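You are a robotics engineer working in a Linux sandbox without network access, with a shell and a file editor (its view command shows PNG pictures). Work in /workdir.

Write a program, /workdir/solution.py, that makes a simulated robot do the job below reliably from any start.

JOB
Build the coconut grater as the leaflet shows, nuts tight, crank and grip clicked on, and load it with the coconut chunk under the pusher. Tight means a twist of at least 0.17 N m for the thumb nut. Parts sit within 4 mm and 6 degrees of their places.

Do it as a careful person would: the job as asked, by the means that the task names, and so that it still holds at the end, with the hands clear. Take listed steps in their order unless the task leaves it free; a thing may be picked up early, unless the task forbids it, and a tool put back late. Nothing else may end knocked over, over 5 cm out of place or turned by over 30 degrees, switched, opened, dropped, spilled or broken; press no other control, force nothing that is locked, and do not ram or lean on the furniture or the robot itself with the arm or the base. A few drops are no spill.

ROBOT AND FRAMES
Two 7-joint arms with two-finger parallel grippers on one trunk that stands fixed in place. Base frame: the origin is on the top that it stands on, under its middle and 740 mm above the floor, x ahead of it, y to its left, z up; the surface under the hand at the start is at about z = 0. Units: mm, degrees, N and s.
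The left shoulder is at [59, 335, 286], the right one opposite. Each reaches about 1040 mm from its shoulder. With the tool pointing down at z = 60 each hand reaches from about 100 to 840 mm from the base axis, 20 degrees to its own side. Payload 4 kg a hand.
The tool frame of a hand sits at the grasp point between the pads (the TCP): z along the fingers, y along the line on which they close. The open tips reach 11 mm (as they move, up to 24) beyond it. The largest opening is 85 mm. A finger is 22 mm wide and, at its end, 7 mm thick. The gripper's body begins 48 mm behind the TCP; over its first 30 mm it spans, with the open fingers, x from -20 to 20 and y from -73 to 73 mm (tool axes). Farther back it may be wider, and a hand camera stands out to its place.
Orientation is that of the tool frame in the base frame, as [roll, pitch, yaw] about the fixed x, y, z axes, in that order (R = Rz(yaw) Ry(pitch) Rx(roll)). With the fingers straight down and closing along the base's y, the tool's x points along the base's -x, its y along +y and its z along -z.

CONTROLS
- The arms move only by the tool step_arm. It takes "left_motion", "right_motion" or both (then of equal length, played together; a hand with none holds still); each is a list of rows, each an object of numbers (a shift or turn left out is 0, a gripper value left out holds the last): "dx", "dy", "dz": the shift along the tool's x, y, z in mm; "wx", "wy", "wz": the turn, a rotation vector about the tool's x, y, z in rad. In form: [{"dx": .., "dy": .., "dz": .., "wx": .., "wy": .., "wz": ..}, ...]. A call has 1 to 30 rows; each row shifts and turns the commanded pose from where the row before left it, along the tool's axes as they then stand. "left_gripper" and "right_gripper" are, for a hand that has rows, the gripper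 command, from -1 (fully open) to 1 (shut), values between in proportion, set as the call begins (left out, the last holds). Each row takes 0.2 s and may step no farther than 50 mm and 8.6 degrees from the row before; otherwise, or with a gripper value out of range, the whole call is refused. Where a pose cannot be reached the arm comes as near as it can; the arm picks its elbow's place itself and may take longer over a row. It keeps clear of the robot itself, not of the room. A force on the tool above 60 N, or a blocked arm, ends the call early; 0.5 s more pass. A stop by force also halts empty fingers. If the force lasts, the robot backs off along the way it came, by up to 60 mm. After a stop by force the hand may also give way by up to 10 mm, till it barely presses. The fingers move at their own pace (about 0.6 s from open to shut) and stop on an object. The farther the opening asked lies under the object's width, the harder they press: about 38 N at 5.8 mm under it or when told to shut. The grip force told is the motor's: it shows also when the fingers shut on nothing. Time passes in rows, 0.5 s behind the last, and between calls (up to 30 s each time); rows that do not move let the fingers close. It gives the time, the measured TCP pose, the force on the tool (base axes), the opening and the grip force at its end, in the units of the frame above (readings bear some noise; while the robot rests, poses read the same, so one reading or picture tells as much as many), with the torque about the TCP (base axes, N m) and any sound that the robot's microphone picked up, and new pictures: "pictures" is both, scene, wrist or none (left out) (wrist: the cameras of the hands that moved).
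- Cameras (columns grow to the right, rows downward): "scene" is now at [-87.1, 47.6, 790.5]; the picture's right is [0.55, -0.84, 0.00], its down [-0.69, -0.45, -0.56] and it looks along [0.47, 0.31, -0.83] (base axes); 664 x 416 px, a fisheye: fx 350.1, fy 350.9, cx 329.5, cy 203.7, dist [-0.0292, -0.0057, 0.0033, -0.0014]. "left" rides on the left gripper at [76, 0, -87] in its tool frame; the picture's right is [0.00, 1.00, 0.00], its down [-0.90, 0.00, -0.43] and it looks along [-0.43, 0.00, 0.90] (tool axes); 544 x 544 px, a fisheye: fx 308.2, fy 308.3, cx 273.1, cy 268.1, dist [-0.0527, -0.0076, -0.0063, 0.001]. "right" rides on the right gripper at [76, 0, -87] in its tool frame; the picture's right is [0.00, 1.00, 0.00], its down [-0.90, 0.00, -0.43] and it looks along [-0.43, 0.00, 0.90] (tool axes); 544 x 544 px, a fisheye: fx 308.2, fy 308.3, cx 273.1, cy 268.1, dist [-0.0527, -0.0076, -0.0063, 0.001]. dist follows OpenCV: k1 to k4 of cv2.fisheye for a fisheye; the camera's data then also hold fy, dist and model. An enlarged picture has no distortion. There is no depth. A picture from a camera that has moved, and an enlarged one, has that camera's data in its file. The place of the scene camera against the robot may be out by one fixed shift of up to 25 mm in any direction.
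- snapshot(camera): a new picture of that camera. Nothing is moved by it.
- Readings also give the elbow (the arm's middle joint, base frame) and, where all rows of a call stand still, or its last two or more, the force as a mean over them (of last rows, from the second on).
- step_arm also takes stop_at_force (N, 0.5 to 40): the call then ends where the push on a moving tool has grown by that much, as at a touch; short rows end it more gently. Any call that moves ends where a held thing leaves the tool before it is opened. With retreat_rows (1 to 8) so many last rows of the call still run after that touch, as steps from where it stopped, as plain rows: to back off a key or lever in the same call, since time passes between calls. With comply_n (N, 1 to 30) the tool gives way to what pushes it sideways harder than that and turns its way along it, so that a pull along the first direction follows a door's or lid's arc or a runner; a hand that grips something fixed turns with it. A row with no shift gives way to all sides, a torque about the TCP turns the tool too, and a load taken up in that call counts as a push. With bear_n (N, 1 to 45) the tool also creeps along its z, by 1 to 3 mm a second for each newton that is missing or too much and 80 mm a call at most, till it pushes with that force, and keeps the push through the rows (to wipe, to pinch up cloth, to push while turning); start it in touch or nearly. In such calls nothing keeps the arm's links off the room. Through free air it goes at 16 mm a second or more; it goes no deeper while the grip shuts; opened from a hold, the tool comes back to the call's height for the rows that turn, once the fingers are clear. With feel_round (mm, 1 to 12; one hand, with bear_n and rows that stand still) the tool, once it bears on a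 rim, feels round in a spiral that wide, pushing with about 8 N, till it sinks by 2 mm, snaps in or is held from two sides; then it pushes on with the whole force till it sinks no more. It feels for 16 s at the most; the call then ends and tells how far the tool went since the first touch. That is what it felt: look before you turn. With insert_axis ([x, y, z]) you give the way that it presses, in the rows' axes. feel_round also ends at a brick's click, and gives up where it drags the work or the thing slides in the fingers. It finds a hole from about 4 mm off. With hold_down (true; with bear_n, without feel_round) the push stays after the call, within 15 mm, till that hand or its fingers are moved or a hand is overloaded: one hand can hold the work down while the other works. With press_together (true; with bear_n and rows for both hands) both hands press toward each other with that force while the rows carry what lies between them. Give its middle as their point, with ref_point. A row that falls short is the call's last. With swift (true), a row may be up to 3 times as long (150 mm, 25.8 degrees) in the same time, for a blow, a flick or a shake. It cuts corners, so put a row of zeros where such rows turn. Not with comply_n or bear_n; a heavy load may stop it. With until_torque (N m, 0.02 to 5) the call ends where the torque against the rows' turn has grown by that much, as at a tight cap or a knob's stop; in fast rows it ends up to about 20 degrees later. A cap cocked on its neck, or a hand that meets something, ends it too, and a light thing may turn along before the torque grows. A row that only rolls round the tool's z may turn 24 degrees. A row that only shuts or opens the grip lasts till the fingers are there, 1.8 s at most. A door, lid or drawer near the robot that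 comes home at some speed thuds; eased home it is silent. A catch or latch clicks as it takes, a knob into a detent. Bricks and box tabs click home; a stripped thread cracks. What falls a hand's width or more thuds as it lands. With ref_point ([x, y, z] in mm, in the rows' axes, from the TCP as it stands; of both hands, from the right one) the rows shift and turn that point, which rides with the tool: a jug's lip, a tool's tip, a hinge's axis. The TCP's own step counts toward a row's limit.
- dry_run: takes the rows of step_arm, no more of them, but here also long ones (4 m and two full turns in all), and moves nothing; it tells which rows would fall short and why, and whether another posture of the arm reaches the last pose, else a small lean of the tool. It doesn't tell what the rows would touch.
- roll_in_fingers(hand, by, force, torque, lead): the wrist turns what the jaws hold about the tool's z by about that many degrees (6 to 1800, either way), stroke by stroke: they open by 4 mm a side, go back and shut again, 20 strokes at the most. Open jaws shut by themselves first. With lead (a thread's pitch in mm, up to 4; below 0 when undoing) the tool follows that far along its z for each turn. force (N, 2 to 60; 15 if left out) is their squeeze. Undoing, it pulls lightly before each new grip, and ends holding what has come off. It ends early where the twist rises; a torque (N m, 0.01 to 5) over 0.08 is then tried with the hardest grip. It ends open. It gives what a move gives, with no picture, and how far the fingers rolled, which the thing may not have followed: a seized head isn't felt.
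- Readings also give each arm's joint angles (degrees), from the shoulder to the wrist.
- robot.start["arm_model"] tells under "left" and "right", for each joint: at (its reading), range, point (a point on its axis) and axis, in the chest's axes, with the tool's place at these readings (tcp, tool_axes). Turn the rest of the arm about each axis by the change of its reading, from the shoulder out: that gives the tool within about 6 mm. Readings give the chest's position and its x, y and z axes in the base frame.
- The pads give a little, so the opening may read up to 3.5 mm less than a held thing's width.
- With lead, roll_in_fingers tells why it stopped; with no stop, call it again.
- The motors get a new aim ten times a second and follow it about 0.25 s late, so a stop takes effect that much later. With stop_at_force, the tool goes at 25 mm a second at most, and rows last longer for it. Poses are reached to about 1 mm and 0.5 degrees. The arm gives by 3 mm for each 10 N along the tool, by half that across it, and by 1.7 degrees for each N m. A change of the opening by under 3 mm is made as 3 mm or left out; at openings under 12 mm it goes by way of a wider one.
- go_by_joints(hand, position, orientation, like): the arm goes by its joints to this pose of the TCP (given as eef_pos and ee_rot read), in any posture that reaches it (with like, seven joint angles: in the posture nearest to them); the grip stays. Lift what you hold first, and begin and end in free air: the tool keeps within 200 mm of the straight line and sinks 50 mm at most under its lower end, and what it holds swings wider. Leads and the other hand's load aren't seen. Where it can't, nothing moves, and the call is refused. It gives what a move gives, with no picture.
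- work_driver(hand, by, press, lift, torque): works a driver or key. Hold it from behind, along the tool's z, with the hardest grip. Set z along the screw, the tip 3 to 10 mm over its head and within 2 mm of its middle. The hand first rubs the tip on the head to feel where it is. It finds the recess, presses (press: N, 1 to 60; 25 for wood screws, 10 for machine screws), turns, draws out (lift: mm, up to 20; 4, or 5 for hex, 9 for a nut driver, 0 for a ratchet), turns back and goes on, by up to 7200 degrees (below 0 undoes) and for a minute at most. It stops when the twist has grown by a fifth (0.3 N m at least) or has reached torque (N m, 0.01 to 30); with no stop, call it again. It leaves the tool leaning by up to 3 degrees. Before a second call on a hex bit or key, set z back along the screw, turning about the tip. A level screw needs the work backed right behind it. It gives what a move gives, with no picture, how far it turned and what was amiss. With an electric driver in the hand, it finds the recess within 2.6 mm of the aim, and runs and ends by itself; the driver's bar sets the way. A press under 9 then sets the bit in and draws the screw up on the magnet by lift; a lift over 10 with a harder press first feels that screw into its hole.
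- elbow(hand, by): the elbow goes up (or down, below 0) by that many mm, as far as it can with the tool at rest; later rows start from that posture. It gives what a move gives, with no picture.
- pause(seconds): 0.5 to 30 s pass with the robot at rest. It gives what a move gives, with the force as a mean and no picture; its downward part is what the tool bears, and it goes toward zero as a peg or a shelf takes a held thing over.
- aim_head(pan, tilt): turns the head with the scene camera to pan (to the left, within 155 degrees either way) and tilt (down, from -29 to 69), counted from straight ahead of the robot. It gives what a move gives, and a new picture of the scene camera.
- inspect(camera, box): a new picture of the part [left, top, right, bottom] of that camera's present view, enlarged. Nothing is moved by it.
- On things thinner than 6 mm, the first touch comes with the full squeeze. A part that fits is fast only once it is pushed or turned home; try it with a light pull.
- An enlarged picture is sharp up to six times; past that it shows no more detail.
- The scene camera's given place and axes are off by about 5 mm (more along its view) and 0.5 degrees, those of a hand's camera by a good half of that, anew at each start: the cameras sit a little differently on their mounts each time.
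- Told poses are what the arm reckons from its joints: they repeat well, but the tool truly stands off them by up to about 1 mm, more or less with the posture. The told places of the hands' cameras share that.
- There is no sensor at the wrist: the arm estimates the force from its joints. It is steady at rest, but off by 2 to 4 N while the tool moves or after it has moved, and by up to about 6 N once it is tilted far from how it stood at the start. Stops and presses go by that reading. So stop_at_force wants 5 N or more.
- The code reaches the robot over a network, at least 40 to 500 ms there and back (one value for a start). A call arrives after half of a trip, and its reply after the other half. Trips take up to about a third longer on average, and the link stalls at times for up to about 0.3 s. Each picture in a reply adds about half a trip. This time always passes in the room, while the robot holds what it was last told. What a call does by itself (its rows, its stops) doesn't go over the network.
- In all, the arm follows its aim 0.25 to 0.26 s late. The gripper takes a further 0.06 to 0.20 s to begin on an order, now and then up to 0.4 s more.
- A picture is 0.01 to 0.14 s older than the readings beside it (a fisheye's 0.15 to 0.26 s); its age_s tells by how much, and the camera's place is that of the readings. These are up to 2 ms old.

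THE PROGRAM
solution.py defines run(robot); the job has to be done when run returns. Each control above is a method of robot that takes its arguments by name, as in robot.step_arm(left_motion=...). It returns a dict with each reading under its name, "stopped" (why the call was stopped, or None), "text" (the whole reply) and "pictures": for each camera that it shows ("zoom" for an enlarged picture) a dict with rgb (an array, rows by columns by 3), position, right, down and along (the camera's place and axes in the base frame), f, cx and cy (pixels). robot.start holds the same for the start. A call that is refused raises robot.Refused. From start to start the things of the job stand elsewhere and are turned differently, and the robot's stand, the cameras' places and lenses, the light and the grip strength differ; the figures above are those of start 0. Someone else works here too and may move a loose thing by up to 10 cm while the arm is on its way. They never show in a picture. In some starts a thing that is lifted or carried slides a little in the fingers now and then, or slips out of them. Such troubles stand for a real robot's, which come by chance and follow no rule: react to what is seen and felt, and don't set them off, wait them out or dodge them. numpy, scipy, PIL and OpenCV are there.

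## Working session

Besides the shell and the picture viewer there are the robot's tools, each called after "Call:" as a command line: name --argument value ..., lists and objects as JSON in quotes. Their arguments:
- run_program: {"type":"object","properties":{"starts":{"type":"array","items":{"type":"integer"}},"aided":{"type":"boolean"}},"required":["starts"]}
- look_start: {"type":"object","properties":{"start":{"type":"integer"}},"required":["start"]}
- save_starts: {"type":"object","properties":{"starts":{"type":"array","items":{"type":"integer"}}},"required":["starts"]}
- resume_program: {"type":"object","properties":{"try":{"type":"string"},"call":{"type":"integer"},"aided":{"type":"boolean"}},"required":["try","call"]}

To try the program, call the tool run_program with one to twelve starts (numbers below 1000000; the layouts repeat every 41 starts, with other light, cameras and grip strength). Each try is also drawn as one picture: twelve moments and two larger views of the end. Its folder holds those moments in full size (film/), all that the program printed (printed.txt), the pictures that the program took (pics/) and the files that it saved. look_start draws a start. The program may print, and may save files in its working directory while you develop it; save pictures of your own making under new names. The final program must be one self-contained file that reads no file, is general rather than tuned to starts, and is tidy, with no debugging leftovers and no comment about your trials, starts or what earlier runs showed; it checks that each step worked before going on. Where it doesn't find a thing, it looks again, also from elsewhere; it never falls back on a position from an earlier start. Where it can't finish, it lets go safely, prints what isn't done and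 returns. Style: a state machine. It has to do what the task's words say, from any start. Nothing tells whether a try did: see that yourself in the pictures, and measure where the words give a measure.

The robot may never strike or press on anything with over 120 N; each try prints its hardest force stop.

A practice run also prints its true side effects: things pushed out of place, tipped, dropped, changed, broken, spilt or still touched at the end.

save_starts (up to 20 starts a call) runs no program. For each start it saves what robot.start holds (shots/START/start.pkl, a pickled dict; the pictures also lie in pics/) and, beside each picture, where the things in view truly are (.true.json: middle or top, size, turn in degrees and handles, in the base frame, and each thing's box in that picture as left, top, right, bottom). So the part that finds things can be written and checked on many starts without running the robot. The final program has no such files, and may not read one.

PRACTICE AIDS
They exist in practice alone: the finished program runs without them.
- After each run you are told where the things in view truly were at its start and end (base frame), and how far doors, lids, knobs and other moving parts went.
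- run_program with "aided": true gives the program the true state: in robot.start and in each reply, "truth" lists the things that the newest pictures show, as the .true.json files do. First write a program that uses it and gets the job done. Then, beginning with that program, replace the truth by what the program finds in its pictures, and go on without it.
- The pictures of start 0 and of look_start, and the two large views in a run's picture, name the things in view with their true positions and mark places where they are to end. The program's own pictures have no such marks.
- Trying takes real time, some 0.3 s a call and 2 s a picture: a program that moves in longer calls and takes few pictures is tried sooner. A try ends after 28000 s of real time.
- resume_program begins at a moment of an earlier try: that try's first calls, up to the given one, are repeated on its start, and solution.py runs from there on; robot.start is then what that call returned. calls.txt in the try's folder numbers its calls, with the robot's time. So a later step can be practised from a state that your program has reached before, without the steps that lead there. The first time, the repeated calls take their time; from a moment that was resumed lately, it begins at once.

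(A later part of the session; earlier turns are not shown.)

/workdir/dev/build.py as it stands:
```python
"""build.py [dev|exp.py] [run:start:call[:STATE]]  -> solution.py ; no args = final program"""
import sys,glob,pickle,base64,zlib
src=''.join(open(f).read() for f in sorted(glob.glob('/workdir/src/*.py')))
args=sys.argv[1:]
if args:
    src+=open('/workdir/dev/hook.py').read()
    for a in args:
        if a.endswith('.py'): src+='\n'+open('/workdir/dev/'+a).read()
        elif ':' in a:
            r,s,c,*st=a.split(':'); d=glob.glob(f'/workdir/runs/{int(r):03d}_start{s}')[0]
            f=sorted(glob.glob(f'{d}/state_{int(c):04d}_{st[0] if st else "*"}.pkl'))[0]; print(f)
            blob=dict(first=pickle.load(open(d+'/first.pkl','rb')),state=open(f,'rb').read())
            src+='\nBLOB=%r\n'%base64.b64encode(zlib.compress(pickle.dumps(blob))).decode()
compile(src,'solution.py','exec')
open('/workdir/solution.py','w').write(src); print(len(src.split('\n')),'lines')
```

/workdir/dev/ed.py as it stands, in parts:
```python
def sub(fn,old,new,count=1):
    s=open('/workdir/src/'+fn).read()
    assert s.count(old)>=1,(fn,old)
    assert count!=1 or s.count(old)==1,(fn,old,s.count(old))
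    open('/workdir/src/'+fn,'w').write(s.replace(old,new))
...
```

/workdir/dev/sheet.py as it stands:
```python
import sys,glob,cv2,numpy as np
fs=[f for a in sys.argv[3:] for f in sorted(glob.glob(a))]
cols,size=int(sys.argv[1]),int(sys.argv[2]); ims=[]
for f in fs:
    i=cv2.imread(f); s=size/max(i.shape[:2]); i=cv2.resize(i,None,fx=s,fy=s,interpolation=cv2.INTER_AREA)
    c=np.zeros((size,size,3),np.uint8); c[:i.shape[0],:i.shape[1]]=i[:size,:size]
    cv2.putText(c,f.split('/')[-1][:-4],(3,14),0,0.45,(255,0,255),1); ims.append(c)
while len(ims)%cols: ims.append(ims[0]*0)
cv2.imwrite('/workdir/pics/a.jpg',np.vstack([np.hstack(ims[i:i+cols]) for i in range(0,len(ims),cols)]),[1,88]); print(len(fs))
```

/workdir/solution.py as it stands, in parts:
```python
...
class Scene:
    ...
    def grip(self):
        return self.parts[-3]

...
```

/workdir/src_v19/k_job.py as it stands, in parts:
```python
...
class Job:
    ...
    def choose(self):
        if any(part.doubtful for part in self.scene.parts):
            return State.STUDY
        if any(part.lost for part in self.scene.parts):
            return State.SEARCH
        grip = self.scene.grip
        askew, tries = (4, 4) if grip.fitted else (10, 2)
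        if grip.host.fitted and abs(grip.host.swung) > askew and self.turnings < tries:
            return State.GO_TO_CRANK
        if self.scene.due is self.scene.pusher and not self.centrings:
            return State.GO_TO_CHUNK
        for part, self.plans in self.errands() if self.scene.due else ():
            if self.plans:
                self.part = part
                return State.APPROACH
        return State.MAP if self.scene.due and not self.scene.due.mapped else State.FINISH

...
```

```bash
cd /workdir && for f in runs/0{4[4-9],5,6,7}*/log.txt; do awk -v f=$f '/VERIFY crank grip/{v=1} v&&/GO_TO_CRANK/{g++} v&&/TURN_CRANK/{t++} v&&/  swing/{s=s" "$5} END{if(g) print f,"go",g,"turn",t,s}' $f; done; grep -n "def swing_plans" -A22 src/i_choice.py
```

```text
runs/044_start0/log.txt go 1 turn 1  6.6 6.1 1.4
279:    def swing_plans(self):
280-        """Ways to lead the crank round, the best first."""
281-        plans = [plan for arm in self.arms for plan in self.at_grater(self.scene, arm, partial(swing_ways, self.scene), True).plans()]
282-        return sorted(plans, key=lambda plan: plan.price + plan.arm.resting)
283-
284-    def poke_plans(self):
285-        """Ways to reach down the chute to the chunk, the best first."""
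286-        turns = np.array(self.part.kind.symmetries)
287-        ways = Ways([SHUT], np.array([poke_path(self.part, turned) for turned in turns]), turned=turns)
288-        ways.priced(self.part, slice(1, 3), self.scene.around(), Solids())
289-        plans = [plan for arm in self.arms for plan in self.options(arm, ways).plans()]
290-        return sorted(plans, key=lambda plan: plan.price + plan.arm.resting)
291-
292-    def penalties(self, arm, grasps):
293-        """For each grasp, a price for the times that it has failed with this arm."""
294-        return np.array([FAILURE_PRICE * sum(side == arm.side and g is grasp for side, g in self.part.failures) for grasp in grasps])
295-
296-    def stops(self):
297-        """Poses to set the part down in, the price of going on from each, and the prices of each arm and grasp there."""
298-        grasps, places = self.part.kind.grasps, free_places(self.scene, self.part)
299-        ways = table_ways(self.scene, self.part, grasps, places)
300-        there = np.array([self.options(arm, ways).cheapest(len(places)) for arm in self.arms])
301-        fitting = np.array([self.fittings(arm, grasps).cheapest() + self.penalties(arm, grasps) for arm in self.arms])
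```

```bash
cd /workdir && python3 - <<'EOF'
exec(open('/workdir/dev/ed.py').read())
sub('k_job.py','askew, tries = (4, 4) if grip.fitted','askew, tries = (2.5, 4) if grip.fitted')
EOF
python3 dev/build.py && cp -r src src_v20 && cp solution.py dev/solution_v20.py && md5sum solution.py && diff dev/solution_072.py solution.py | grep -c '^[<>]'; grep -cE 'truth|pickle|DEV' solution.py
```

```text
3225 lines
fe9eaad26f3c336ef421118415781a3c  solution.py
28
0
```

Call:
run_program --starts '[537,540,543,544,547,548,550,553,555,557,558,560]'

```text
start 537: the program ran to its end; ended at 1397 s after 684 calls; force stops 0; side effects: none; picture: runs/076_start537/film.png
truly, at the start (base frame, mm): green grater base middle [380.0, 103.0, 23.0], turned -99.0 degrees; white catch bowl middle [443.0, 368.0, 21.0], turned -52.0 degrees; square post middle [492.0, 186.0, 51.0], turned 59.0 degrees; lock pin middle [113.0, 11.0, 9.0], turned 125.0 degrees; drum cradle middle [220.0, 270.0, 35.0], turned -57.0 degrees; grater drum middle [477.0, -56.0, 46.0], turned 115.0 degrees; feed hood middle [295.0, 450.0, 39.0], turned 88.0 degrees; coconut chunk middle [386.0, 262.0, 12.0], turned -153.0 degrees; wooden pusher middle [198.0, 46.0, 35.0], turned 12.0 degrees; thumb nut middle [173.0, 109.0, 12.0], turned -69.0 degrees; thumb nut middle [272.0, -161.0, 12.0], turned -31.0 degrees; grater crank middle [362.0, -114.0, 11.0], turned 123.0 degrees; crank grip middle [194.0, -149.0, 11.0], turned 92.0 degrees; rusty cone middle [400.0, -220.0, 26.0], turned -90.0 degrees; brass top nut middle [330.0, -220.0, 11.0], turned -90.0 degrees; pimento mill middle [350.0, -330.0, 81.0], turned -90.0 degrees
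truly, at the end (base frame, mm): green grater base middle [380.0, 103.0, 23.0], turned -99.0 degrees; white catch bowl middle [386.0, 137.0, 37.0], turned -33.0 degrees; square post middle [375.0, 63.0, 67.0], turned 82.0 degrees; lock pin middle [365.0, 65.0, 32.0], turned -98.0 degrees; drum cradle middle [375.0, 64.0, 136.0], turned -98.0 degrees; grater drum middle [373.0, 52.0, 151.0], turned 171.0 degrees; feed hood middle [374.0, 63.0, 190.0], turned -99.0 degrees; coconut chunk middle [374.0, 64.0, 187.0], turned 169.0 degrees; wooden pusher middle [373.0, 64.0, 234.0], turned 81.0 degrees; thumb nut middle [319.0, 72.0, 171.0], turned 148.0 degrees; thumb nut middle [430.0, 56.0, 171.0], turned -21.0 degrees; grater crank middle [366.0, 4.0, 118.0], turned -6.0 degrees; crank grip middle [364.0, -12.0, 83.0], turned -9.0 degrees
The grater is built and loaded.

start 540: the program ran to its end; ended at 1463 s after 648 calls; force stops 0; side effects: none; picture: runs/076_start540/film.png
truly, at the start (base frame, mm): green grater base middle [424.0, 296.0, 23.0], turned -92.0 degrees; white catch bowl middle [346.0, 577.0, 21.0], turned -54.0 degrees; square post middle [263.0, 319.0, 51.0], turned -142.0 degrees; lock pin middle [363.0, 163.0, 9.0], turned 108.0 degrees; drum cradle middle [509.0, 527.0, 35.0], turned -155.0 degrees; grater drum middle [544.0, 339.0, 46.0], turned 85.0 degrees; feed hood middle [214.0, 467.0, 39.0], turned 153.0 degrees; coconut chunk middle [356.0, 463.0, 12.0], turned -132.0 degrees; wooden pusher middle [493.0, 126.0, 35.0], turned 88.0 degrees; thumb nut middle [385.0, -19.0, 12.0], turned 71.0 degrees; thumb nut middle [267.0, 185.0, 12.0], turned 80.0 degrees; grater crank middle [396.0, 81.0, 11.0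], turned 9.0 degrees; crank grip middle [96.0, 115.0, 11.0], turned -63.0 degrees; rusty cone middle [450.0, -70.0, 26.0], turned -90.0 degrees; brass top nut middle [380.0, -70.0, 11.0], turned -90.0 degrees; coconut grater leaflet middle [684.0, 330.0, 133.0], turned -90.0 degrees
truly, at the end (base frame, mm): green grater base middle [424.0, 296.0, 23.0], turned -92.0 degrees; white catch bowl middle [425.0, 328.0, 37.0], turned 5.0 degrees; square post middle [422.0, 256.0, 67.0], turned -92.0 degrees; lock pin middle [413.0, 256.0, 32.0], turned -92.0 degrees; drum cradle middle [423.0, 256.0, 136.0], turned -92.0 degrees; grater drum middle [422.0, 243.0, 150.0], turned 178.0 degrees; feed hood middle [422.0, 255.0, 190.0], turned -92.0 degrees; wooden pusher middle [424.0, 256.0, 234.0], turned 88.0 degrees; thumb nut middle [367.0, 259.0, 171.0], turned -63.0 degrees; thumb nut middle [479.0, 254.0, 171.0], turned -144.0 degrees; grater crank middle [421.0, 194.0, 117.0], turned 4.0 degrees; crank grip middle [420.0, 178.0, 82.0], turned -3.0 degrees
The grater is built and loaded.

start 543: the program ran to its end; ended at 1277 s after 653 calls; force stops 0; side effects: none; picture: runs/076_start543/film.png
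truly, at the start (base frame, mm): green grater base middle [426.0, 280.0, 23.0], turned -79.0 degrees; white catch bowl middle [485.0, 497.0, 21.0], turned -174.0 degrees; square post middle [465.0, 94.0, 51.0], turned -87.0 degrees; lock pin middle [405.0, 53.0, 9.0], turned -11.0 degrees; drum cradle middle [380.0, 497.0, 35.0], turned -12.0 degrees; grater drum middle [137.0, 175.0, 46.0], turned -163.0 degrees; feed hood middle [185.0, 485.0, 39.0], turned 124.0 degrees; coconut chunk middle [367.0, 142.0, 12.0], turned -164.0 degrees; wooden pusher middle [239.0, 57.0, 35.0], turned 124.0 degrees; thumb nut middle [278.0, 130.0, 12.0], turned -86.0 degrees; thumb nut middle [473.0, 38.0, 12.0], turned -58.0 degrees; grater crank middle [240.0, 241.0, 11.0], turned -45.0 degrees; crank grip middle [323.0, 65.0, 11.0], turned -130.0 degrees; brass top nut middle [380.0, -120.0, 11.0], turned -90.0 degrees; rusty cone middle [450.0, -120.0, 26.0], turned -90.0 degrees; scrap tin middle [260.0, -155.0, 11.0], turned -90.0 degrees
truly, at the end (base frame, mm): green grater base middle [426.0, 280.0, 23.0], turned -79.0 degrees; white catch bowl middle [420.0, 314.0, 37.0], turned -44.0 degrees; square post middle [433.0, 241.0, 67.0], turned -80.0 degrees; lock pin middle [425.0, 239.0, 32.0], turned -78.0 degrees; drum cradle middle [433.0, 241.0, 136.0], turned -82.0 degrees; grater drum middle [435.0, 230.0, 151.0], turned 8.0 degrees; feed hood middle [433.0, 241.0, 190.0], turned -82.0 degrees; coconut chunk middle [367.0, 142.0, 12.0], turned -164.0 degrees; wooden pusher middle [239.0, 57.0, 35.0], turned 124.0 degrees; thumb nut middle [378.0, 233.0, 171.0], turned -59.0 degrees; thumb nut middle [81.0, -143.0, 11.0], turned -46.0 degrees; grater crank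 middle [240.0, 241.0, 11.0], turned -45.0 degrees; crank grip middle [323.0, 65.0, 11.0], turned -130.0 degrees
carry: the left arm was stopped on its way (stopped (left hand): the held thing left the tool; the commanded pose is now the measured one)
lift: the left arm did not get through (stopped in row 5 (left hand): the held thing left the tool; the commanded pose is now the measured one)
Not done: thumb nut, crank, crank grip, coconut chunk, pusher

start 544: the program ran to its end; ended at 1340 s after 668 calls; force stops 0; side effects: none; picture: runs/076_start544/film.png
truly, at the start (base frame, mm): green grater base middle [370.0, 295.0, 23.0], turned -90.0 degrees; white catch bowl middle [428.0, 513.0, 21.0], turned 169.0 degrees; square post middle [228.0, 320.0, 51.0], turned -179.0 degrees; lock pin middle [481.0, 369.0, 9.0], turned 151.0 degrees; drum cradle middle [216.0, 407.0, 35.0], turned -82.0 degrees; grater drum middle [134.0, 57.0, 46.0], turned 88.0 degrees; feed hood middle [253.0, 537.0, 39.0], turned 97.0 degrees; coconut chunk middle [161.0, 235.0, 12.0], turned 76.0 degrees; wooden pusher middle [242.0, 89.0, 35.0], turned 59.0 degrees; thumb nut middle [483.0, 296.0, 12.0], turned 128.0 degrees; thumb nut middle [214.0, 24.0, 12.0], turned 3.0 degrees; grater crank middle [442.0, 92.0, 11.0], turned 176.0 degrees; crank grip middle [493.0, 160.0, 11.0], turned 148.0 degrees; rusty cone middle [400.0, -70.0, 26.0], turned -90.0 degrees; brass top nut middle [330.0, -70.0, 11.0], turned -90.0 degrees; pimento mill middle [350.0, -180.0, 81.0], turned -90.0 degrees
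truly, at the end (base frame, mm): green grater base middle [370.0, 295.0, 23.0], turned -90.0 degrees; white catch bowl middle [369.0, 328.0, 37.0], turned -71.0 degrees; square post middle [370.0, 255.0, 67.0], turned -90.0 degrees; lock pin middle [361.0, 255.0, 32.0], turned -89.0 degrees; drum cradle middle [371.0, 256.0, 136.0], turned -90.0 degrees; grater drum middle [371.0, 242.0, 150.0], turned -179.0 degrees; feed hood middle [370.0, 255.0, 190.0], turned -89.0 degrees; coconut chunk middle [372.0, 255.0, 187.0], turned 89.0 degrees; wooden pusher middle [369.0, 255.0, 234.0], turned 91.0 degrees; thumb nut middle [315.0, 255.0, 171.0], turned -10.0 degrees; thumb nut middle [427.0, 256.0, 171.0], turned 1.0 degrees; grater crank middle [368.0, 194.0, 117.0], turned 178.0 degrees; crank grip middle [366.0, 178.0, 82.0], turned 0.0 degrees
The grater is built and loaded.

start 547: the program ran to its end; ended at 1563 s after 768 calls; force stops 0; side effects: none; picture: runs/076_start547/film.png
truly, at the start (base frame, mm): green grater base middle [451.0, 205.0, 23.0], turned -15.0 degrees; white catch bowl middle [429.0, 404.0, 21.0], turned -21.0 degrees; square post middle [525.0, 85.0, 51.0], turned -96.0 degrees; lock pin middle [180.0, 46.0, 9.0], turned 23.0 degrees; drum cradle middle [169.0, 196.0, 35.0], turned -104.0 degrees; grater drum middle [451.0, 62.0, 46.0], turned 173.0 degrees; feed hood middle [183.0, 346.0, 39.0], turned -11.0 degrees; coconut chunk middle [319.0, 455.0, 12.0], turned 173.0 degrees; wooden pusher middle [340.0, -1.0, 35.0], turned 19.0 degrees; thumb nut middle [312.0, 213.0, 12.0], turned -152.0 degrees; thumb nut middle [399.0, -19.0, 12.0], turned -156.0 degrees; grater crank middle [304.0, -122.0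, 11.0], turned -161.0 degrees; crank grip middle [477.0, -140.0, 11.0], turned 173.0 degrees; brass top nut middle [380.0, -220.0, 11.0], turned -90.0 degrees; rusty cone middle [450.0, -220.0, 26.0], turned -90.0 degrees; coconut grater leaflet middle [684.0, 180.0, 133.0], turned -90.0 degrees
truly, at the end (base frame, mm): green grater base middle [418.0, 204.0, 23.0], turned -38.0 degrees; white catch bowl middle [393.0, 223.0, 37.0], turned 29.0 degrees; square post middle [450.0, 179.0, 67.0], turned -38.0 degrees; lock pin middle [445.0, 172.0, 32.0], turned -37.0 degrees; drum cradle middle [450.0, 180.0, 136.0], turned -37.0 degrees; grater drum middle [461.0, 171.0, 150.0], turned 52.0 degrees; feed hood middle [451.0, 179.0, 190.0], turned -37.0 degrees; wooden pusher middle [451.0, 181.0, 234.0], turned -127.0 degrees; thumb nut middle [416.0, 135.0, 171.0], turned 156.0 degrees; thumb nut middle [484.0, 224.0, 171.0], turned -33.0 degrees; grater crank middle [501.0, 144.0, 117.0], turned 56.0 degrees; crank grip middle [515.0, 136.0, 82.0], turned -127.0 degrees
carry: the right arm was stopped on its way (stopped (right hand): the held thing left the tool; the commanded pose is now the measured one)
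align: the crank has moved
align: the crank has moved
The grater is built and loaded.

start 548: the program ran to its end; ended at 1444 s after 734 calls; force stops 0; side effects: none; picture: runs/076_start548/film.png
truly, at the start (base frame, mm): green grater base middle [405.0, 133.0, 23.0], turned -86.0 degrees; white catch bowl middle [462.0, 335.0, 21.0], turned -58.0 degrees; square post middle [288.0, 136.0, 51.0], turned -49.0 degrees; lock pin middle [178.0, 186.0, 9.0], turned 132.0 degrees; drum cradle middle [314.0, 320.0, 35.0], turned -93.0 degrees; grater drum middle [434.0, -35.0, 46.0], turned 68.0 degrees; feed hood middle [197.0, 429.0, 39.0], turned 118.0 degrees; coconut chunk middle [244.0, 215.0, 12.0], turned -85.0 degrees; wooden pusher middle [249.0, -51.0, 35.0], turned 8.0 degrees; thumb nut middle [124.0, -48.0, 12.0], turned -126.0 degrees; thumb nut middle [420.0, -145.0, 12.0], turned -175.0 degrees; grater crank middle [107.0, 188.0, 11.0], turned -94.0 degrees; crank grip middle [301.0, 8.0, 11.0], turned -89.0 degrees; coconut grater leaflet middle [684.0, 180.0, 133.0], turned -90.0 degrees; brass top nut middle [380.0, -220.0, 11.0], turned -90.0 degrees; rusty cone middle [450.0, -220.0, 26.0], turned -90.0 degrees
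truly, at the end (base frame, mm): green grater base middle [405.0, 133.0, 23.0], turned -86.0 degrees; white catch bowl middle [404.0, 166.0, 37.0], turned -52.0 degrees; square post middle [408.0, 93.0, 67.0], turned -86.0 degrees; lock pin middle [399.0, 92.0, 32.0], turned -86.0 degrees; drum cradle middle [408.0, 94.0, 136.0], turned -86.0 degrees; grater drum middle [409.0, 82.0, 151.0], turned -176.0 degrees; feed hood middle [407.0, 93.0, 190.0], turned -86.0 degrees; coconut chunk middle [411.0, 92.0, 187.0], turned -87.0 degrees; wooden pusher middle [409.0, 92.0, 234.0], turned 4.0 degrees; thumb nut middle [352.0, 90.0, 171.0], turned -107.0 degrees; thumb nut middle [464.0, 97.0, 171.0], turned -80.0 degrees; grater crank middle [411.0, 34.0, 117.0], turned -179.0 degrees; crank grip middle [412.0, 18.0, 82.0], turned 4.0 degrees
insert: the post stopped 29 mm short of its seat
The grater is built and loaded.

start 550: the program ran to its end; ended at 1330 s after 671 calls; force stops 0; side effects: none; picture: runs/076_start550/film.png
truly, at the start (base frame, mm): green grater base middle [416.0, 209.0, 23.0], turned -93.0 degrees; white catch bowl middle [412.0, 404.0, 21.0], turned -114.0 degrees; square post middle [276.0, 252.0, 51.0], turned -48.0 degrees; lock pin middle [158.0, 87.0, 9.0], turned 180.0 degrees; drum cradle middle [171.0, 290.0, 35.0], turned -161.0 degrees; grater drum middle [477.0, -35.0, 46.0], turned 49.0 degrees; feed hood middle [228.0, 450.0, 39.0], turned -38.0 degrees; coconut chunk middle [434.0, 65.0, 12.0], turned -28.0 degrees; wooden pusher middle [315.0, 30.0, 35.0], turned -159.0 degrees; thumb nut middle [274.0, 200.0, 12.0], turned -143.0 degrees; thumb nut middle [180.0, -10.0, 12.0], turned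 64.0 degrees; grater crank middle [371.0, -95.0, 11.0], turned 131.0 degrees; crank grip middle [286.0, 99.0, 11.0], turned -164.0 degrees; brass top nut middle [380.0, -170.0, 11.0], turned -90.0 degrees; rusty cone middle [450.0, -170.0, 26.0], turned -90.0 degrees; scrap tin middle [260.0, -205.0, 11.0], turned -90.0 degrees
truly, at the end (base frame, mm): green grater base middle [416.0, 209.0, 23.0], turned -93.0 degrees; white catch bowl middle [417.0, 242.0, 37.0], turned -58.0 degrees; square post middle [414.0, 169.0, 67.0], turned -93.0 degrees; lock pin middle [405.0, 169.0, 32.0], turned -92.0 degrees; drum cradle middle [414.0, 170.0, 136.0], turned -93.0 degrees; grater drum middle [413.0, 156.0, 151.0], turned 178.0 degrees; feed hood middle [413.0, 169.0, 190.0], turned -93.0 degrees; coconut chunk middle [414.0, 169.0, 187.0], turned -93.0 degrees; wooden pusher middle [412.0, 168.0, 234.0], turned 87.0 degrees; thumb nut middle [358.0, 172.0, 171.0], turned -47.0 degrees; thumb nut middle [470.0, 167.0, 171.0], turned 79.0 degrees; grater crank middle [410.0, 108.0, 117.0], turned 174.0 degrees; crank grip middle [408.0, 93.0, 82.0], turned -3.0 degrees
grasp: the grater drum is not between the fingers
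insert: the thumb nut stopped 9 mm short of its seat
The grater is built and loaded.

start 553: the program ran to its end; ended at 1348 s after 697 calls; force stops 0; side effects: none; picture: runs/076_start553/film.png
truly, at the start (base frame, mm): green grater base middle [348.0, 69.0, 23.0], turned -97.0 degrees; white catch bowl middle [411.0, 345.0, 21.0], turned -146.0 degrees; square post middle [415.0, 239.0, 51.0], turned 72.0 degrees; lock pin middle [227.0, -62.0, 9.0], turned 148.0 degrees; drum cradle middle [174.0, 209.0, 35.0], turned -86.0 degrees; grater drum middle [318.0, -126.0, 46.0], turned -142.0 degrees; feed hood middle [211.0, 365.0, 39.0], turned -7.0 degrees; coconut chunk middle [98.0, 27.0, 12.0], turned 72.0 degrees; wooden pusher middle [148.0, -115.0, 35.0], turned 125.0 degrees; thumb nut middle [151.0, 123.0, 12.0], turned 72.0 degrees; thumb nut middle [140.0, -31.0, 12.0], turned -131.0 degrees; grater crank middle [470.0, 14.0, 11.0], turned -76.0 degrees; crank grip middle [227.0, 72.0, 11.0], turned 67.0 degrees; coconut grater leaflet middle [634.0, 130.0, 133.0], turned -90.0 degrees; rusty cone middle [400.0, -270.0, 26.0], turned -90.0 degrees; brass top nut middle [330.0, -270.0, 11.0], turned -90.0 degrees
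truly, at the end (base frame, mm): green grater base middle [348.0, 69.0, 23.0], turned -97.0 degrees; white catch bowl middle [352.0, 101.0, 37.0], turned -95.0 degrees; square post middle [343.0, 29.0, 67.0], turned 83.0 degrees; lock pin middle [334.0, 30.0, 32.0], turned -96.0 degrees; drum cradle middle [343.0, 29.0, 136.0], turned -97.0 degrees; grater drum middle [342.0, 16.0, 150.0], turned 173.0 degrees; feed hood middle [342.0, 28.0, 190.0], turned -97.0 degrees; coconut chunk middle [342.0, 29.0, 187.0], turned 172.0 degrees; wooden pusher middle [341.0, 29.0, 234.0], turned 173.0 degrees; thumb nut middle [288.0, 36.0, 171.0], turned -8.0 degrees; thumb nut middle [399.0, 22.0, 171.0], turned 18.0 degrees; grater crank middle [335.0, -31.0, 117.0], turned 170.0 degrees; crank grip middle [332.0, -47.0, 82.0], turned -7.0 degrees
grasp: the thumb nut is not where it was
The grater is built and loaded.

start 555: the program ran to its end; ended at 1375 s after 577 calls; force stops 0; side effects: none; picture: runs/076_start555/film.png
truly, at the start (base frame, mm): green grater base middle [438.0, 191.0, 23.0], turned -105.0 degrees; white catch bowl middle [453.0, 472.0, 21.0], turned 97.0 degrees; square post middle [471.0, 382.0, 51.0], turned 94.0 degrees; lock pin middle [75.0, 101.0, 9.0], turned 34.0 degrees; drum cradle middle [240.0, 286.0, 35.0], turned -88.0 degrees; grater drum middle [354.0, 0.0, 46.0], turned -135.0 degrees; feed hood middle [284.0, 428.0, 39.0], turned 94.0 degrees; coconut chunk middle [524.0, 385.0, 12.0], turned -178.0 degrees; wooden pusher middle [416.0, -78.0, 35.0], turned 90.0 degrees; thumb nut middle [323.0, 169.0, 12.0], turned 108.0 degrees; thumb nut middle [428.0, -8.0, 12.0], turned 4.0 degrees; grater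 crank middle [252.0, 178.0, 11.0], turned 93.0 degrees; crank grip middle [176.0, 175.0, 11.0], turned 32.0 degrees; rusty cone middle [450.0, -170.0, 26.0], turned -90.0 degrees; brass top nut middle [380.0, -170.0, 11.0], turned -90.0 degrees; coconut grater leaflet middle [677.0, 217.0, 133.0], turned -89.0 degrees
truly, at the end (base frame, mm): green grater base middle [438.0, 191.0, 23.0], turned -105.0 degrees; white catch bowl middle [448.0, 222.0, 37.0], turned 112.0 degrees; square post middle [428.0, 152.0, 67.0], turned 75.0 degrees; lock pin middle [419.0, 155.0, 32.0], turned -105.0 degrees; drum cradle middle [207.0, -37.0, 28.0], turned 90.0 degrees; grater drum middle [354.0, 0.0, 46.0], turned -135.0 degrees; feed hood middle [284.0, 428.0, 39.0], turned 94.0 degrees; coconut chunk middle [550.0, 458.0, 12.0], turned 179.0 degrees; wooden pusher middle [416.0, -78.0, 35.0], turned 90.0 degrees; thumb nut middle [515.0, -18.0, 12.0], turned 104.0 degrees; thumb nut middle [428.0, -8.0, 12.0], turned 4.0 degrees; grater crank middle [252.0, 178.0, 11.0], turned 93.0 degrees; crank grip middle [176.0, 175.0, 11.0], turned 32.0 degrees
set_down: the right arm did not get through (stopped in row 6 (right hand): the held thing left the tool; the commanded pose is now the measured one)
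lift: the left arm did not get through (stopped in row 7 (left hand): the held thing left the tool; the commanded pose is now the measured one)
set_down: the right arm did not get through (stopped in row 8 (right hand): the held thing left the tool; the commanded pose is now the measured one)
Not done: drum cradle, grater drum, feed hood, thumb nut, thumb nut, crank, crank grip, coconut chunk, pusher

start 557: the program ran to its end; ended at 1547 s after 769 calls; force stops 0; side effects: none; picture: runs/076_start557/film.png
truly, at the start (base frame, mm): green grater base middle [342.0, 197.0, 23.0], turned -88.0 degrees; white catch bowl middle [370.0, 473.0, 21.0], turned -151.0 degrees; square post middle [445.0, 284.0, 51.0], turned -35.0 degrees; lock pin middle [169.0, 362.0, 9.0], turned 7.0 degrees; drum cradle middle [316.0, 357.0, 35.0], turned -89.0 degrees; grater drum middle [308.0, 44.0, 46.0], turned -63.0 degrees; feed hood middle [177.0, 466.0, 39.0], turned 83.0 degrees; coconut chunk middle [433.0, 334.0, 12.0], turned -105.0 degrees; wooden pusher middle [105.0, -48.0, 35.0], turned -24.0 degrees; thumb nut middle [432.0, 9.0, 12.0], turned -102.0 degrees; thumb nut middle [227.0, 147.0, 12.0], turned -146.0 degrees; grater crank middle [390.0, -90.0, 11.0], turned 161.0 degrees; crank grip middle [226.0, 19.0, 11.0], turned -95.0 degrees; rusty cone middle [350.0, -170.0, 26.0], turned -90.0 degrees; brass top nut middle [280.0, -170.0, 11.0], turned -90.0 degrees; coconut grater leaflet middle [584.0, 230.0, 133.0], turned -90.0 degrees
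truly, at the end (base frame, mm): green grater base middle [342.0, 197.0, 23.0], turned -88.0 degrees; white catch bowl middle [342.0, 229.0, 37.0], turned -89.0 degrees; square post middle [344.0, 157.0, 67.0], turned -87.0 degrees; lock pin middle [334.0, 157.0, 32.0], turned -87.0 degrees; drum cradle middle [344.0, 158.0, 136.0], turned -87.0 degrees; grater drum middle [345.0, 144.0, 151.0], turned 4.0 degrees; feed hood middle [344.0, 157.0, 190.0], turned -87.0 degrees; coconut chunk middle [342.0, 156.0, 188.0], turned -175.0 degrees; wooden pusher middle [342.0, 156.0, 234.0], turned 3.0 degrees; thumb nut middle [288.0, 155.0, 171.0], turned -66.0 degrees; thumb nut middle [400.0, 160.0, 171.0], turned -172.0 degrees; grater crank middle [347.0, 96.0, 117.0], turned 151.0 degrees; crank grip middle [348.0, 81.0, 82.0], turned 1.0 degrees
carry: the right arm was stopped on its way (stopped (right hand): the held thing left the tool; the commanded pose is now the measured one)
The grater is built and loaded.

start 558: the program ran to its end; ended at 1512 s after 788 calls; force stops 0; side effects: none; picture: runs/076_start558/film.png
truly, at the start (base frame, mm): green grater base middle [461.0, 293.0, 23.0], turned 91.0 degrees; white catch bowl middle [449.0, 547.0, 21.0], turned 85.0 degrees; square post middle [409.0, 444.0, 51.0], turned 119.0 degrees; lock pin middle [273.0, 463.0, 9.0], turned -76.0 degrees; drum cradle middle [344.0, 331.0, 35.0], turned -180.0 degrees; grater drum middle [238.0, 255.0, 46.0], turned -29.0 degrees; feed hood middle [278.0, 563.0, 39.0], turned -109.0 degrees; coconut chunk middle [259.0, 330.0, 12.0], turned 10.0 degrees; wooden pusher middle [391.0, 121.0, 35.0], turned 37.0 degrees; thumb nut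 middle [185.0, 413.0, 12.0], turned -56.0 degrees; thumb nut middle [348.0, 448.0, 12.0], turned -138.0 degrees; grater crank middle [241.0, 126.0, 11.0], turned 59.0 degrees; crank grip middle [86.0, 130.0, 11.0], turned 2.0 degrees; brass top nut middle [380.0, -70.0, 11.0], turned -90.0 degrees; rusty cone middle [450.0, -70.0, 26.0], turned -90.0 degrees; pimento mill middle [400.0, -180.0, 81.0], turned -90.0 degrees
truly, at the end (base frame, mm): green grater base middle [438.0, 268.0, 23.0], turned 114.0 degrees; white catch bowl middle [452.0, 240.0, 37.0], turned 106.0 degrees; square post middle [421.0, 305.0, 67.0], turned 114.0 degrees; lock pin middle [429.0, 309.0, 32.0], turned 115.0 degrees; drum cradle middle [421.0, 305.0, 136.0], turned 115.0 degrees; grater drum middle [416.0, 316.0, 151.0], turned -155.0 degrees; feed hood middle [421.0, 306.0, 190.0], turned 115.0 degrees; coconut chunk middle [421.0, 306.0, 187.0], turned 25.0 degrees; wooden pusher middle [419.0, 305.0, 234.0], turned 25.0 degrees; thumb nut middle [472.0, 329.0, 171.0], turned -74.0 degrees; thumb nut middle [371.0, 282.0, 171.0], turned -120.0 degrees; grater crank middle [395.0, 359.0, 117.0], turned -151.0 degrees; crank grip middle [387.0, 373.0, 82.0], turned 25.0 degrees
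lift: the left arm did not get through (stopped in row 4 (left hand): the held thing left the tool; the commanded pose is now the measured one)
lift: the left arm did not get through (stopped in row 7 (left hand): the held thing left the tool; the commanded pose is now the measured one)
The grater is built and loaded.

start 560: the program ran to its end; ended at 1879 s after 965 calls; force stops 0; side effects: none; picture: runs/076_start560/film.png
truly, at the start (base frame, mm): green grater base middle [370.0, 300.0, 23.0], turned -88.0 degrees; white catch bowl middle [417.0, 489.0, 21.0], turned 132.0 degrees; square post middle [478.0, 386.0, 51.0], turned -175.0 degrees; lock pin middle [39.0, 131.0, 9.0], turned 171.0 degrees; drum cradle middle [211.0, 291.0, 35.0], turned 120.0 degrees; grater drum middle [410.0, 141.0, 46.0], turned -23.0 degrees; feed hood middle [206.0, 525.0, 39.0], turned 143.0 degrees; coconut chunk middle [224.0, 140.0, 12.0], turned -2.0 degrees; wooden pusher middle [487.0, 280.0, 35.0], turned 174.0 degrees; thumb nut middle [81.0, 231.0, 12.0], turned -131.0 degrees; thumb nut middle [458.0, 31.0, 12.0], turned 81.0 degrees; grater crank middle [273.0, 45.0, 11.0], turned -47.0 degrees; crank grip middle [303.0, 162.0, 11.0], turned 142.0 degrees; rusty cone middle [400.0, -70.0, 26.0], turned -90.0 degrees; brass top nut middle [330.0, -70.0, 11.0], turned -90.0 degrees; pimento mill middle [350.0, -180.0, 81.0], turned -90.0 degrees
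truly, at the end (base frame, mm): green grater base middle [370.0, 300.0, 23.0], turned -88.0 degrees; white catch bowl middle [370.0, 333.0, 37.0], turned 164.0 degrees; square post middle [372.0, 261.0, 67.0], turned -88.0 degrees; lock pin middle [362.0, 260.0, 32.0], turned -88.0 degrees; drum cradle middle [372.0, 261.0, 136.0], turned -88.0 degrees; grater drum middle [373.0, 247.0, 151.0], turned 2.0 degrees; feed hood middle [372.0, 260.0, 190.0], turned -88.0 degrees; coconut chunk middle [371.0, 261.0, 187.0], turned 2.0 degrees; wooden pusher middle [370.0, 260.0, 234.0], turned -178.0 degrees; thumb nut middle [428.0, 263.0, 171.0], turned -110.0 degrees; thumb nut middle [316.0, 259.0, 171.0], turned -25.0 degrees; grater crank middle [374.0, 199.0, 118.0], turned -172.0 degrees; crank grip middle [375.0, 183.0, 83.0], turned -178.0 degrees
grasp: the lock pin is not between the fingers
insert: the thumb nut stopped 8 mm short of its seat
insert: the right arm did not get through (stopped in row 5 (right hand): the held thing left the tool; the commanded pose is now the measured one)
lift: the right arm did not get through (stopped in row 7 (right hand): the held thing left the tool; the commanded pose is now the measured one)
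insert: the right arm did not get through (stopped in row 5 (right hand): the held thing left the tool; the commanded pose is now the measured one)
grasp: the crank grip is not where it was
The grater is built and loaded.
```

```bash
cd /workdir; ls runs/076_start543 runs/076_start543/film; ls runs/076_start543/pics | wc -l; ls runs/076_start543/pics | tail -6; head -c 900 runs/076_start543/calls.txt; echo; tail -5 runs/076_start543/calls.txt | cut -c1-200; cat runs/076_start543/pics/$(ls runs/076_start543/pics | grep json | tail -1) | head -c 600
```

```text
runs/076_start543:
calls.txt
film
film.png
pics
printed.txt
solution.py

runs/076_start543/film:
00_0s.png
01_58s.png
02_104s.png
03_150s.png
04_220s.png
05_309s.png
06_434s.png
07_598s.png
08_822s.png
09_965s.png
10_1128s.png
11_1277s.png
350
695_zoom.json
695_zoom.png
697_zoom.json
697_zoom.png
704_zoom.json
704_zoom.png
1 4.6 s go_by_joints
2 8.9 s go_by_joints
3 11.4 s go_by_joints
4 13.7 s go_by_joints
5 17.7 s go_by_joints
6 17.8 s inspect
7 17.9 s inspect
8 18.3 s inspect
9 18.4 s inspect
10 18.7 s snapshot
11 18.9 s snapshot
12 23.1 s go_by_joints
13 26.9 s go_by_joints
14 27.0 s snapshot
15 27.2 s inspect
16 31.6 s inspect
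17 37.9 s go_by_joints
18 40.8 s go_by_joints
19 40.8 s snapshot
20 41.0 s inspect
21 58.2 s inspect
22 64.4 s inspect
23 76.8 s go_by_joints
24 76.9 s snapshot
25 77.1 s inspect
26 80.8 s inspect
27 82.3 s inspect
28 84.9 s inspect
29 87.3 s inspect
30 88.4 s inspect
31 89.9 s inspect
32 94.2 s go_by_joints
33 97.0 s go_by_joints
34 97.0 s snapshot
35 97.2 s inspect
36 103.6 s go_by_joints
37 103.7 s snapshot
38 103.8 s inspect
39 111.3 s inspect
40 114.5 s go_by_joints
41 114.6 s snapshot
42 114.7 s inspect
43 127.2 s inspect
44 135.0 s inspect
45 136.4 s inspect
46 139.8 s go
649 1268.4 s step_arm
650 1268.5 s inspect
651 1271.0 s go_by_joints
652 1273.2 s go_by_joints
653 1276.6 s go_by_joints
{"position": [75.2, -143.2, 238.5], "right": [-0.002, 1.0, 0.003], "down": [0.996, 0.0017, 0.0894], "along": [0.0894, 0.0031, -0.996], "f": 1465.2, "cx": 272.1, "cy": 397.5, "age_s": 0.181}
```

View /workdir/runs/076_start543/film.png

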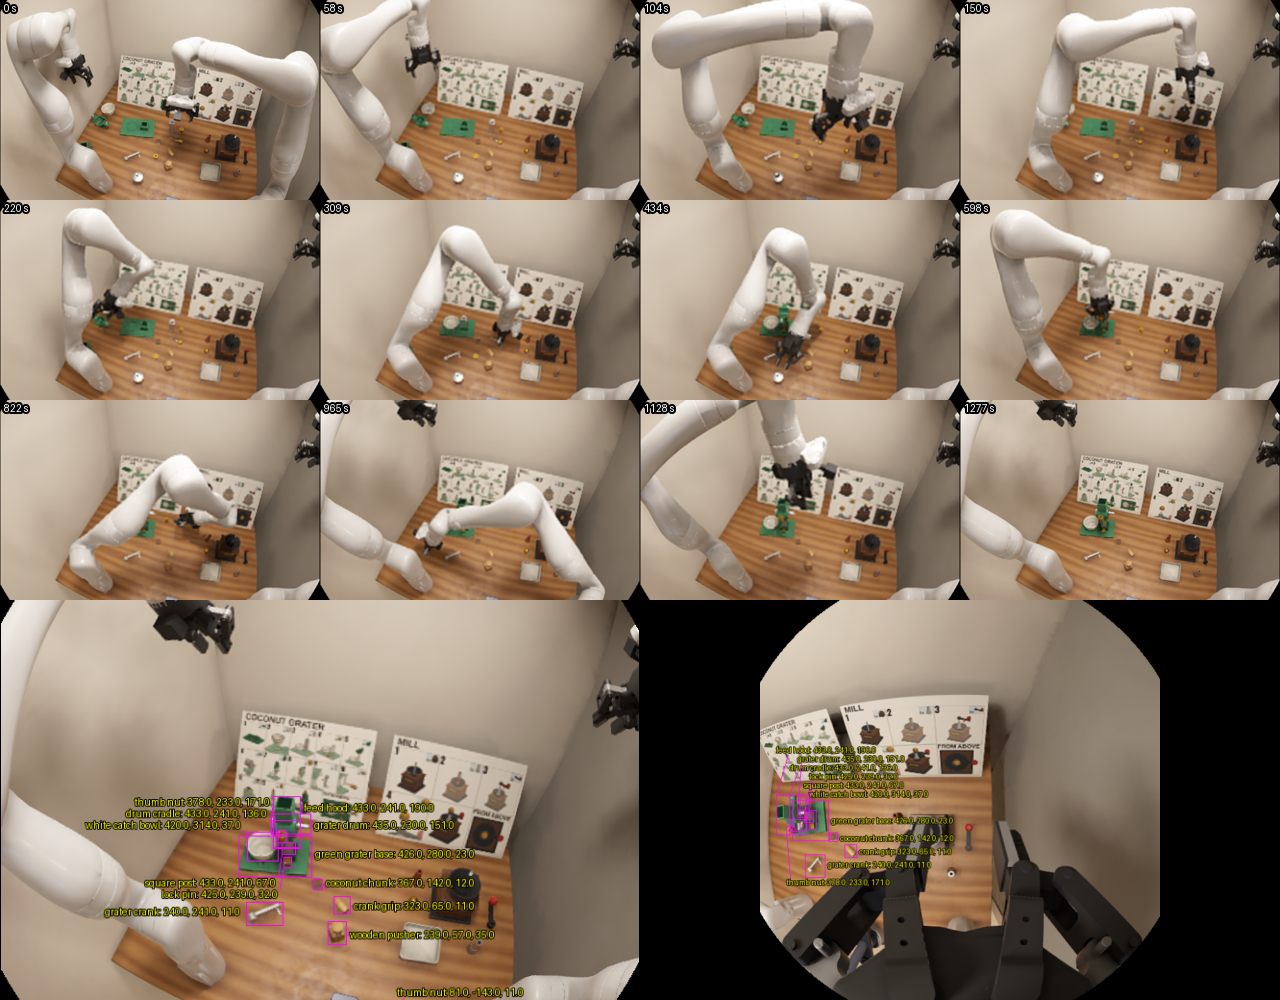

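View /workdir/runs/076_start555/film.png

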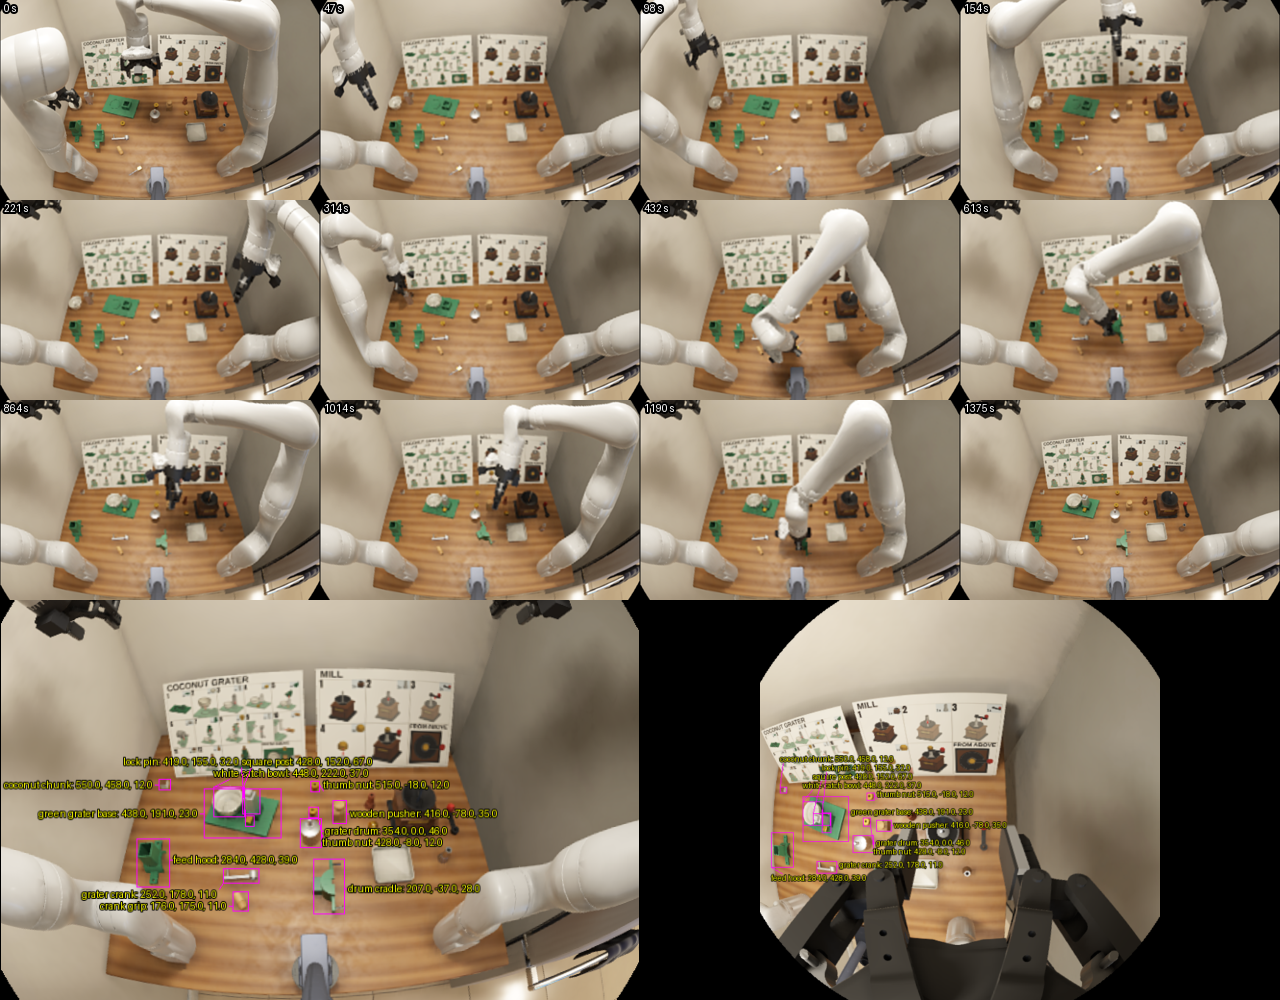

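```bash
cd /workdir && tail -4 runs/076_start555/calls.txt; python3 dev/sheet.py 8 240 $(ls runs/076_start543/pics/*_zoom.png | tail -48) && cp pics/a.jpg pics/b.jpg && python3 dev/sheet.py 8 240 $(ls runs/076_start555/pics/*_zoom.png | tail -48); sed -n 296,385p src/i_choice.py
```

```text
574 1369.3 s step_arm
575 1369.5 s inspect
576 1372.0 s go_by_joints
577 1374.5 s go_by_joints
48
48
    def stops(self):
        """Poses to set the part down in, the price of going on from each, and the prices of each arm and grasp there."""
        grasps, places = self.part.kind.grasps, free_places(self.scene, self.part)
        ways = table_ways(self.scene, self.part, grasps, places)
        there = np.array([self.options(arm, ways).cheapest(len(places)) for arm in self.arms])
        fitting = np.array([self.fittings(arm, grasps).cheapest() + self.penalties(arm, grasps) for arm in self.arms])
        fitting = fitting if self.due else np.minimum(fitting, 40)
        onward = SET_DOWN_PRICE + (there + fitting).min((0, 2))
        again = (there + onward[:, None]).min(1, keepdims=True, initial=np.inf)
        return places, SET_DOWN_PRICE + (there + np.minimum(fitting, again)).min((0, 2)), there

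    def fetchings(self, grasps):
        """For each arm, the options for taking the part from where it lies."""
        ways = table_ways(self.scene, self.part, grasps)
        return [self.options(arm, ways) for arm in self.arms]

    def fetch_price(self):
        return min(options.cheapest().min() for options in self.fetchings(self.part.kind.grasps))

    def fetch_plans(self):
        """Ways to fetch the part from which the job can go on, the best first."""
        kind = self.part.kind
        fetchings, plans = self.fetchings(kind.grasps), []
        for fetch in fetchings:
            fetch.price += self.penalties(fetch.arm, kind.grasps)[fetch.grasp] + (0.0 if self.other(fetch.arm).resting else 0.7)
            if self.part is self.scene.base:
                plans += fetch.plans()
            elif self.due and len(fetch.path):
                fitting, onward = self.fittings(fetch.arm, kind.grasps), np.full(len(fetch.path), np.inf)
                for k in np.intersect1d(fetch.grasp, fitting.grasp):
                    a, b = fetch.grasp == k, fitting.grasp == k
                    onward[a] = (effort(fetch.last[a], fitting.first[b]) + fitting.price[b]).min(1)
                plans += fetch.plans(onward)
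        cramped = all(plan.price > CRAMPED for plan in plans)
        if cramped and not self.part.fitted and any(len(fetch.path) for fetch in fetchings):
            _, onward, there = self.stops()
            for fetch, prices in zip(fetchings, there):
                plans += fetch.plans((prices + onward[:, None]).min(0, initial=np.inf)[fetch.grasp])
                if self.due and self.part.upset and np.isfinite(onward).any():
                    plans += fetch.plans(TUMBLE_PRICE - 20 * fetch.ways.paths[fetch.path, 1, 2, 2])
        return sorted(plans, key=lambda plan: plan.price)

    def rescue_plans(self):
        """Ways to get a cornered part into the open, by a rough grasp or a nudge, if it could be fitted from there."""
        if self.part.moves > 8 or not np.isfinite(self.stops()[1]).any():
            return []
        grasps, nudges = self.part.kind.rough_grasps, nudge_ways(self.scene, self.part)
        plans = [plan for fetch in self.fetchings(grasps) for plan in fetch.plans(self.penalties(fetch.arm, grasps)[fetch.grasp])]
        plans += [plan for arm in self.arms for plan in self.options(arm, nudges).plans(NUDGE_PRICE + self.penalties(arm, [SHUT]))]
        return sorted(plans, key=lambda plan: plan.price)

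    def carry_plans(self, arm, grasp):
        """Ways to fit or set down the part that the arm holds, the best first."""
        plans = self.fittings(arm, [grasp]).plans() if self.due and grasp.fitting else []
        if not plans or plans[0].price > CRAMPED / 2 + SET_DOWN_PRICE:
            places, onward, _ = self.stops()
            for fall in (0, 7, 15):
                ways = table_ways(self.scene, self.part, [grasp], shift(0, 0, fall) @ places)
                ways.paths = ways.paths[:, ::-1]
                putting = self.options(arm, ways)
                plans += putting.plans(np.minimum(onward, 2 * TUMBLE_PRICE)[putting.place], places)
                if plans:
                    break
            if len(places) and self.part.upset and all(plan.price > TUMBLE_PRICE for plan in plans):
                ways, spots = tumble_ways(self.scene, self.part, grasp, places[0, :3, 3] * (1, 1, 0))
                plans += self.options(arm, ways).plans(TUMBLE_PRICE, spots)
        return sorted(plans, key=lambda plan: plan.price)


def building_price(scene, arms, base):
    """The price of the hardest sideways fitting with the base at that pose, were no loose part in the way."""
    scene = scene.ahead(scene.base)
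    scene.move(scene.base, base)
    for part in scene.parts[1:]:
        part.pose = None
    worst = 0.0
    for part in scene.parts[:0:-1]:
        if abs((part.host.ideal[:3, :3] @ part.way)[2]) < 0.5 and np.isfinite(worst):
            planner = Planner(scene, part, arms)
            worst = max(worst, min(planner.fittings(arm, part.kind.grasps).cheapest().min() for arm in arms))
    return worst


def better_base(scene, arms, origin):
    """A pose close to its origin for the base, if the grater could hardly be built were it only a little off where it stands."""
    base = scene.base
    best, least = None, max(building_price(scene, arms, moved(base.pose, 6 * way)) for way in (X, -Y)) - SET_DOWN_PRICE
    if least < CRAMPED - SET_DOWN_PRICE:
        return None
    poses = np.array([moved(origin @ turn(Z, yaw), reach * level(way)) for yaw in (0, 12, -12, 24, -24)
```

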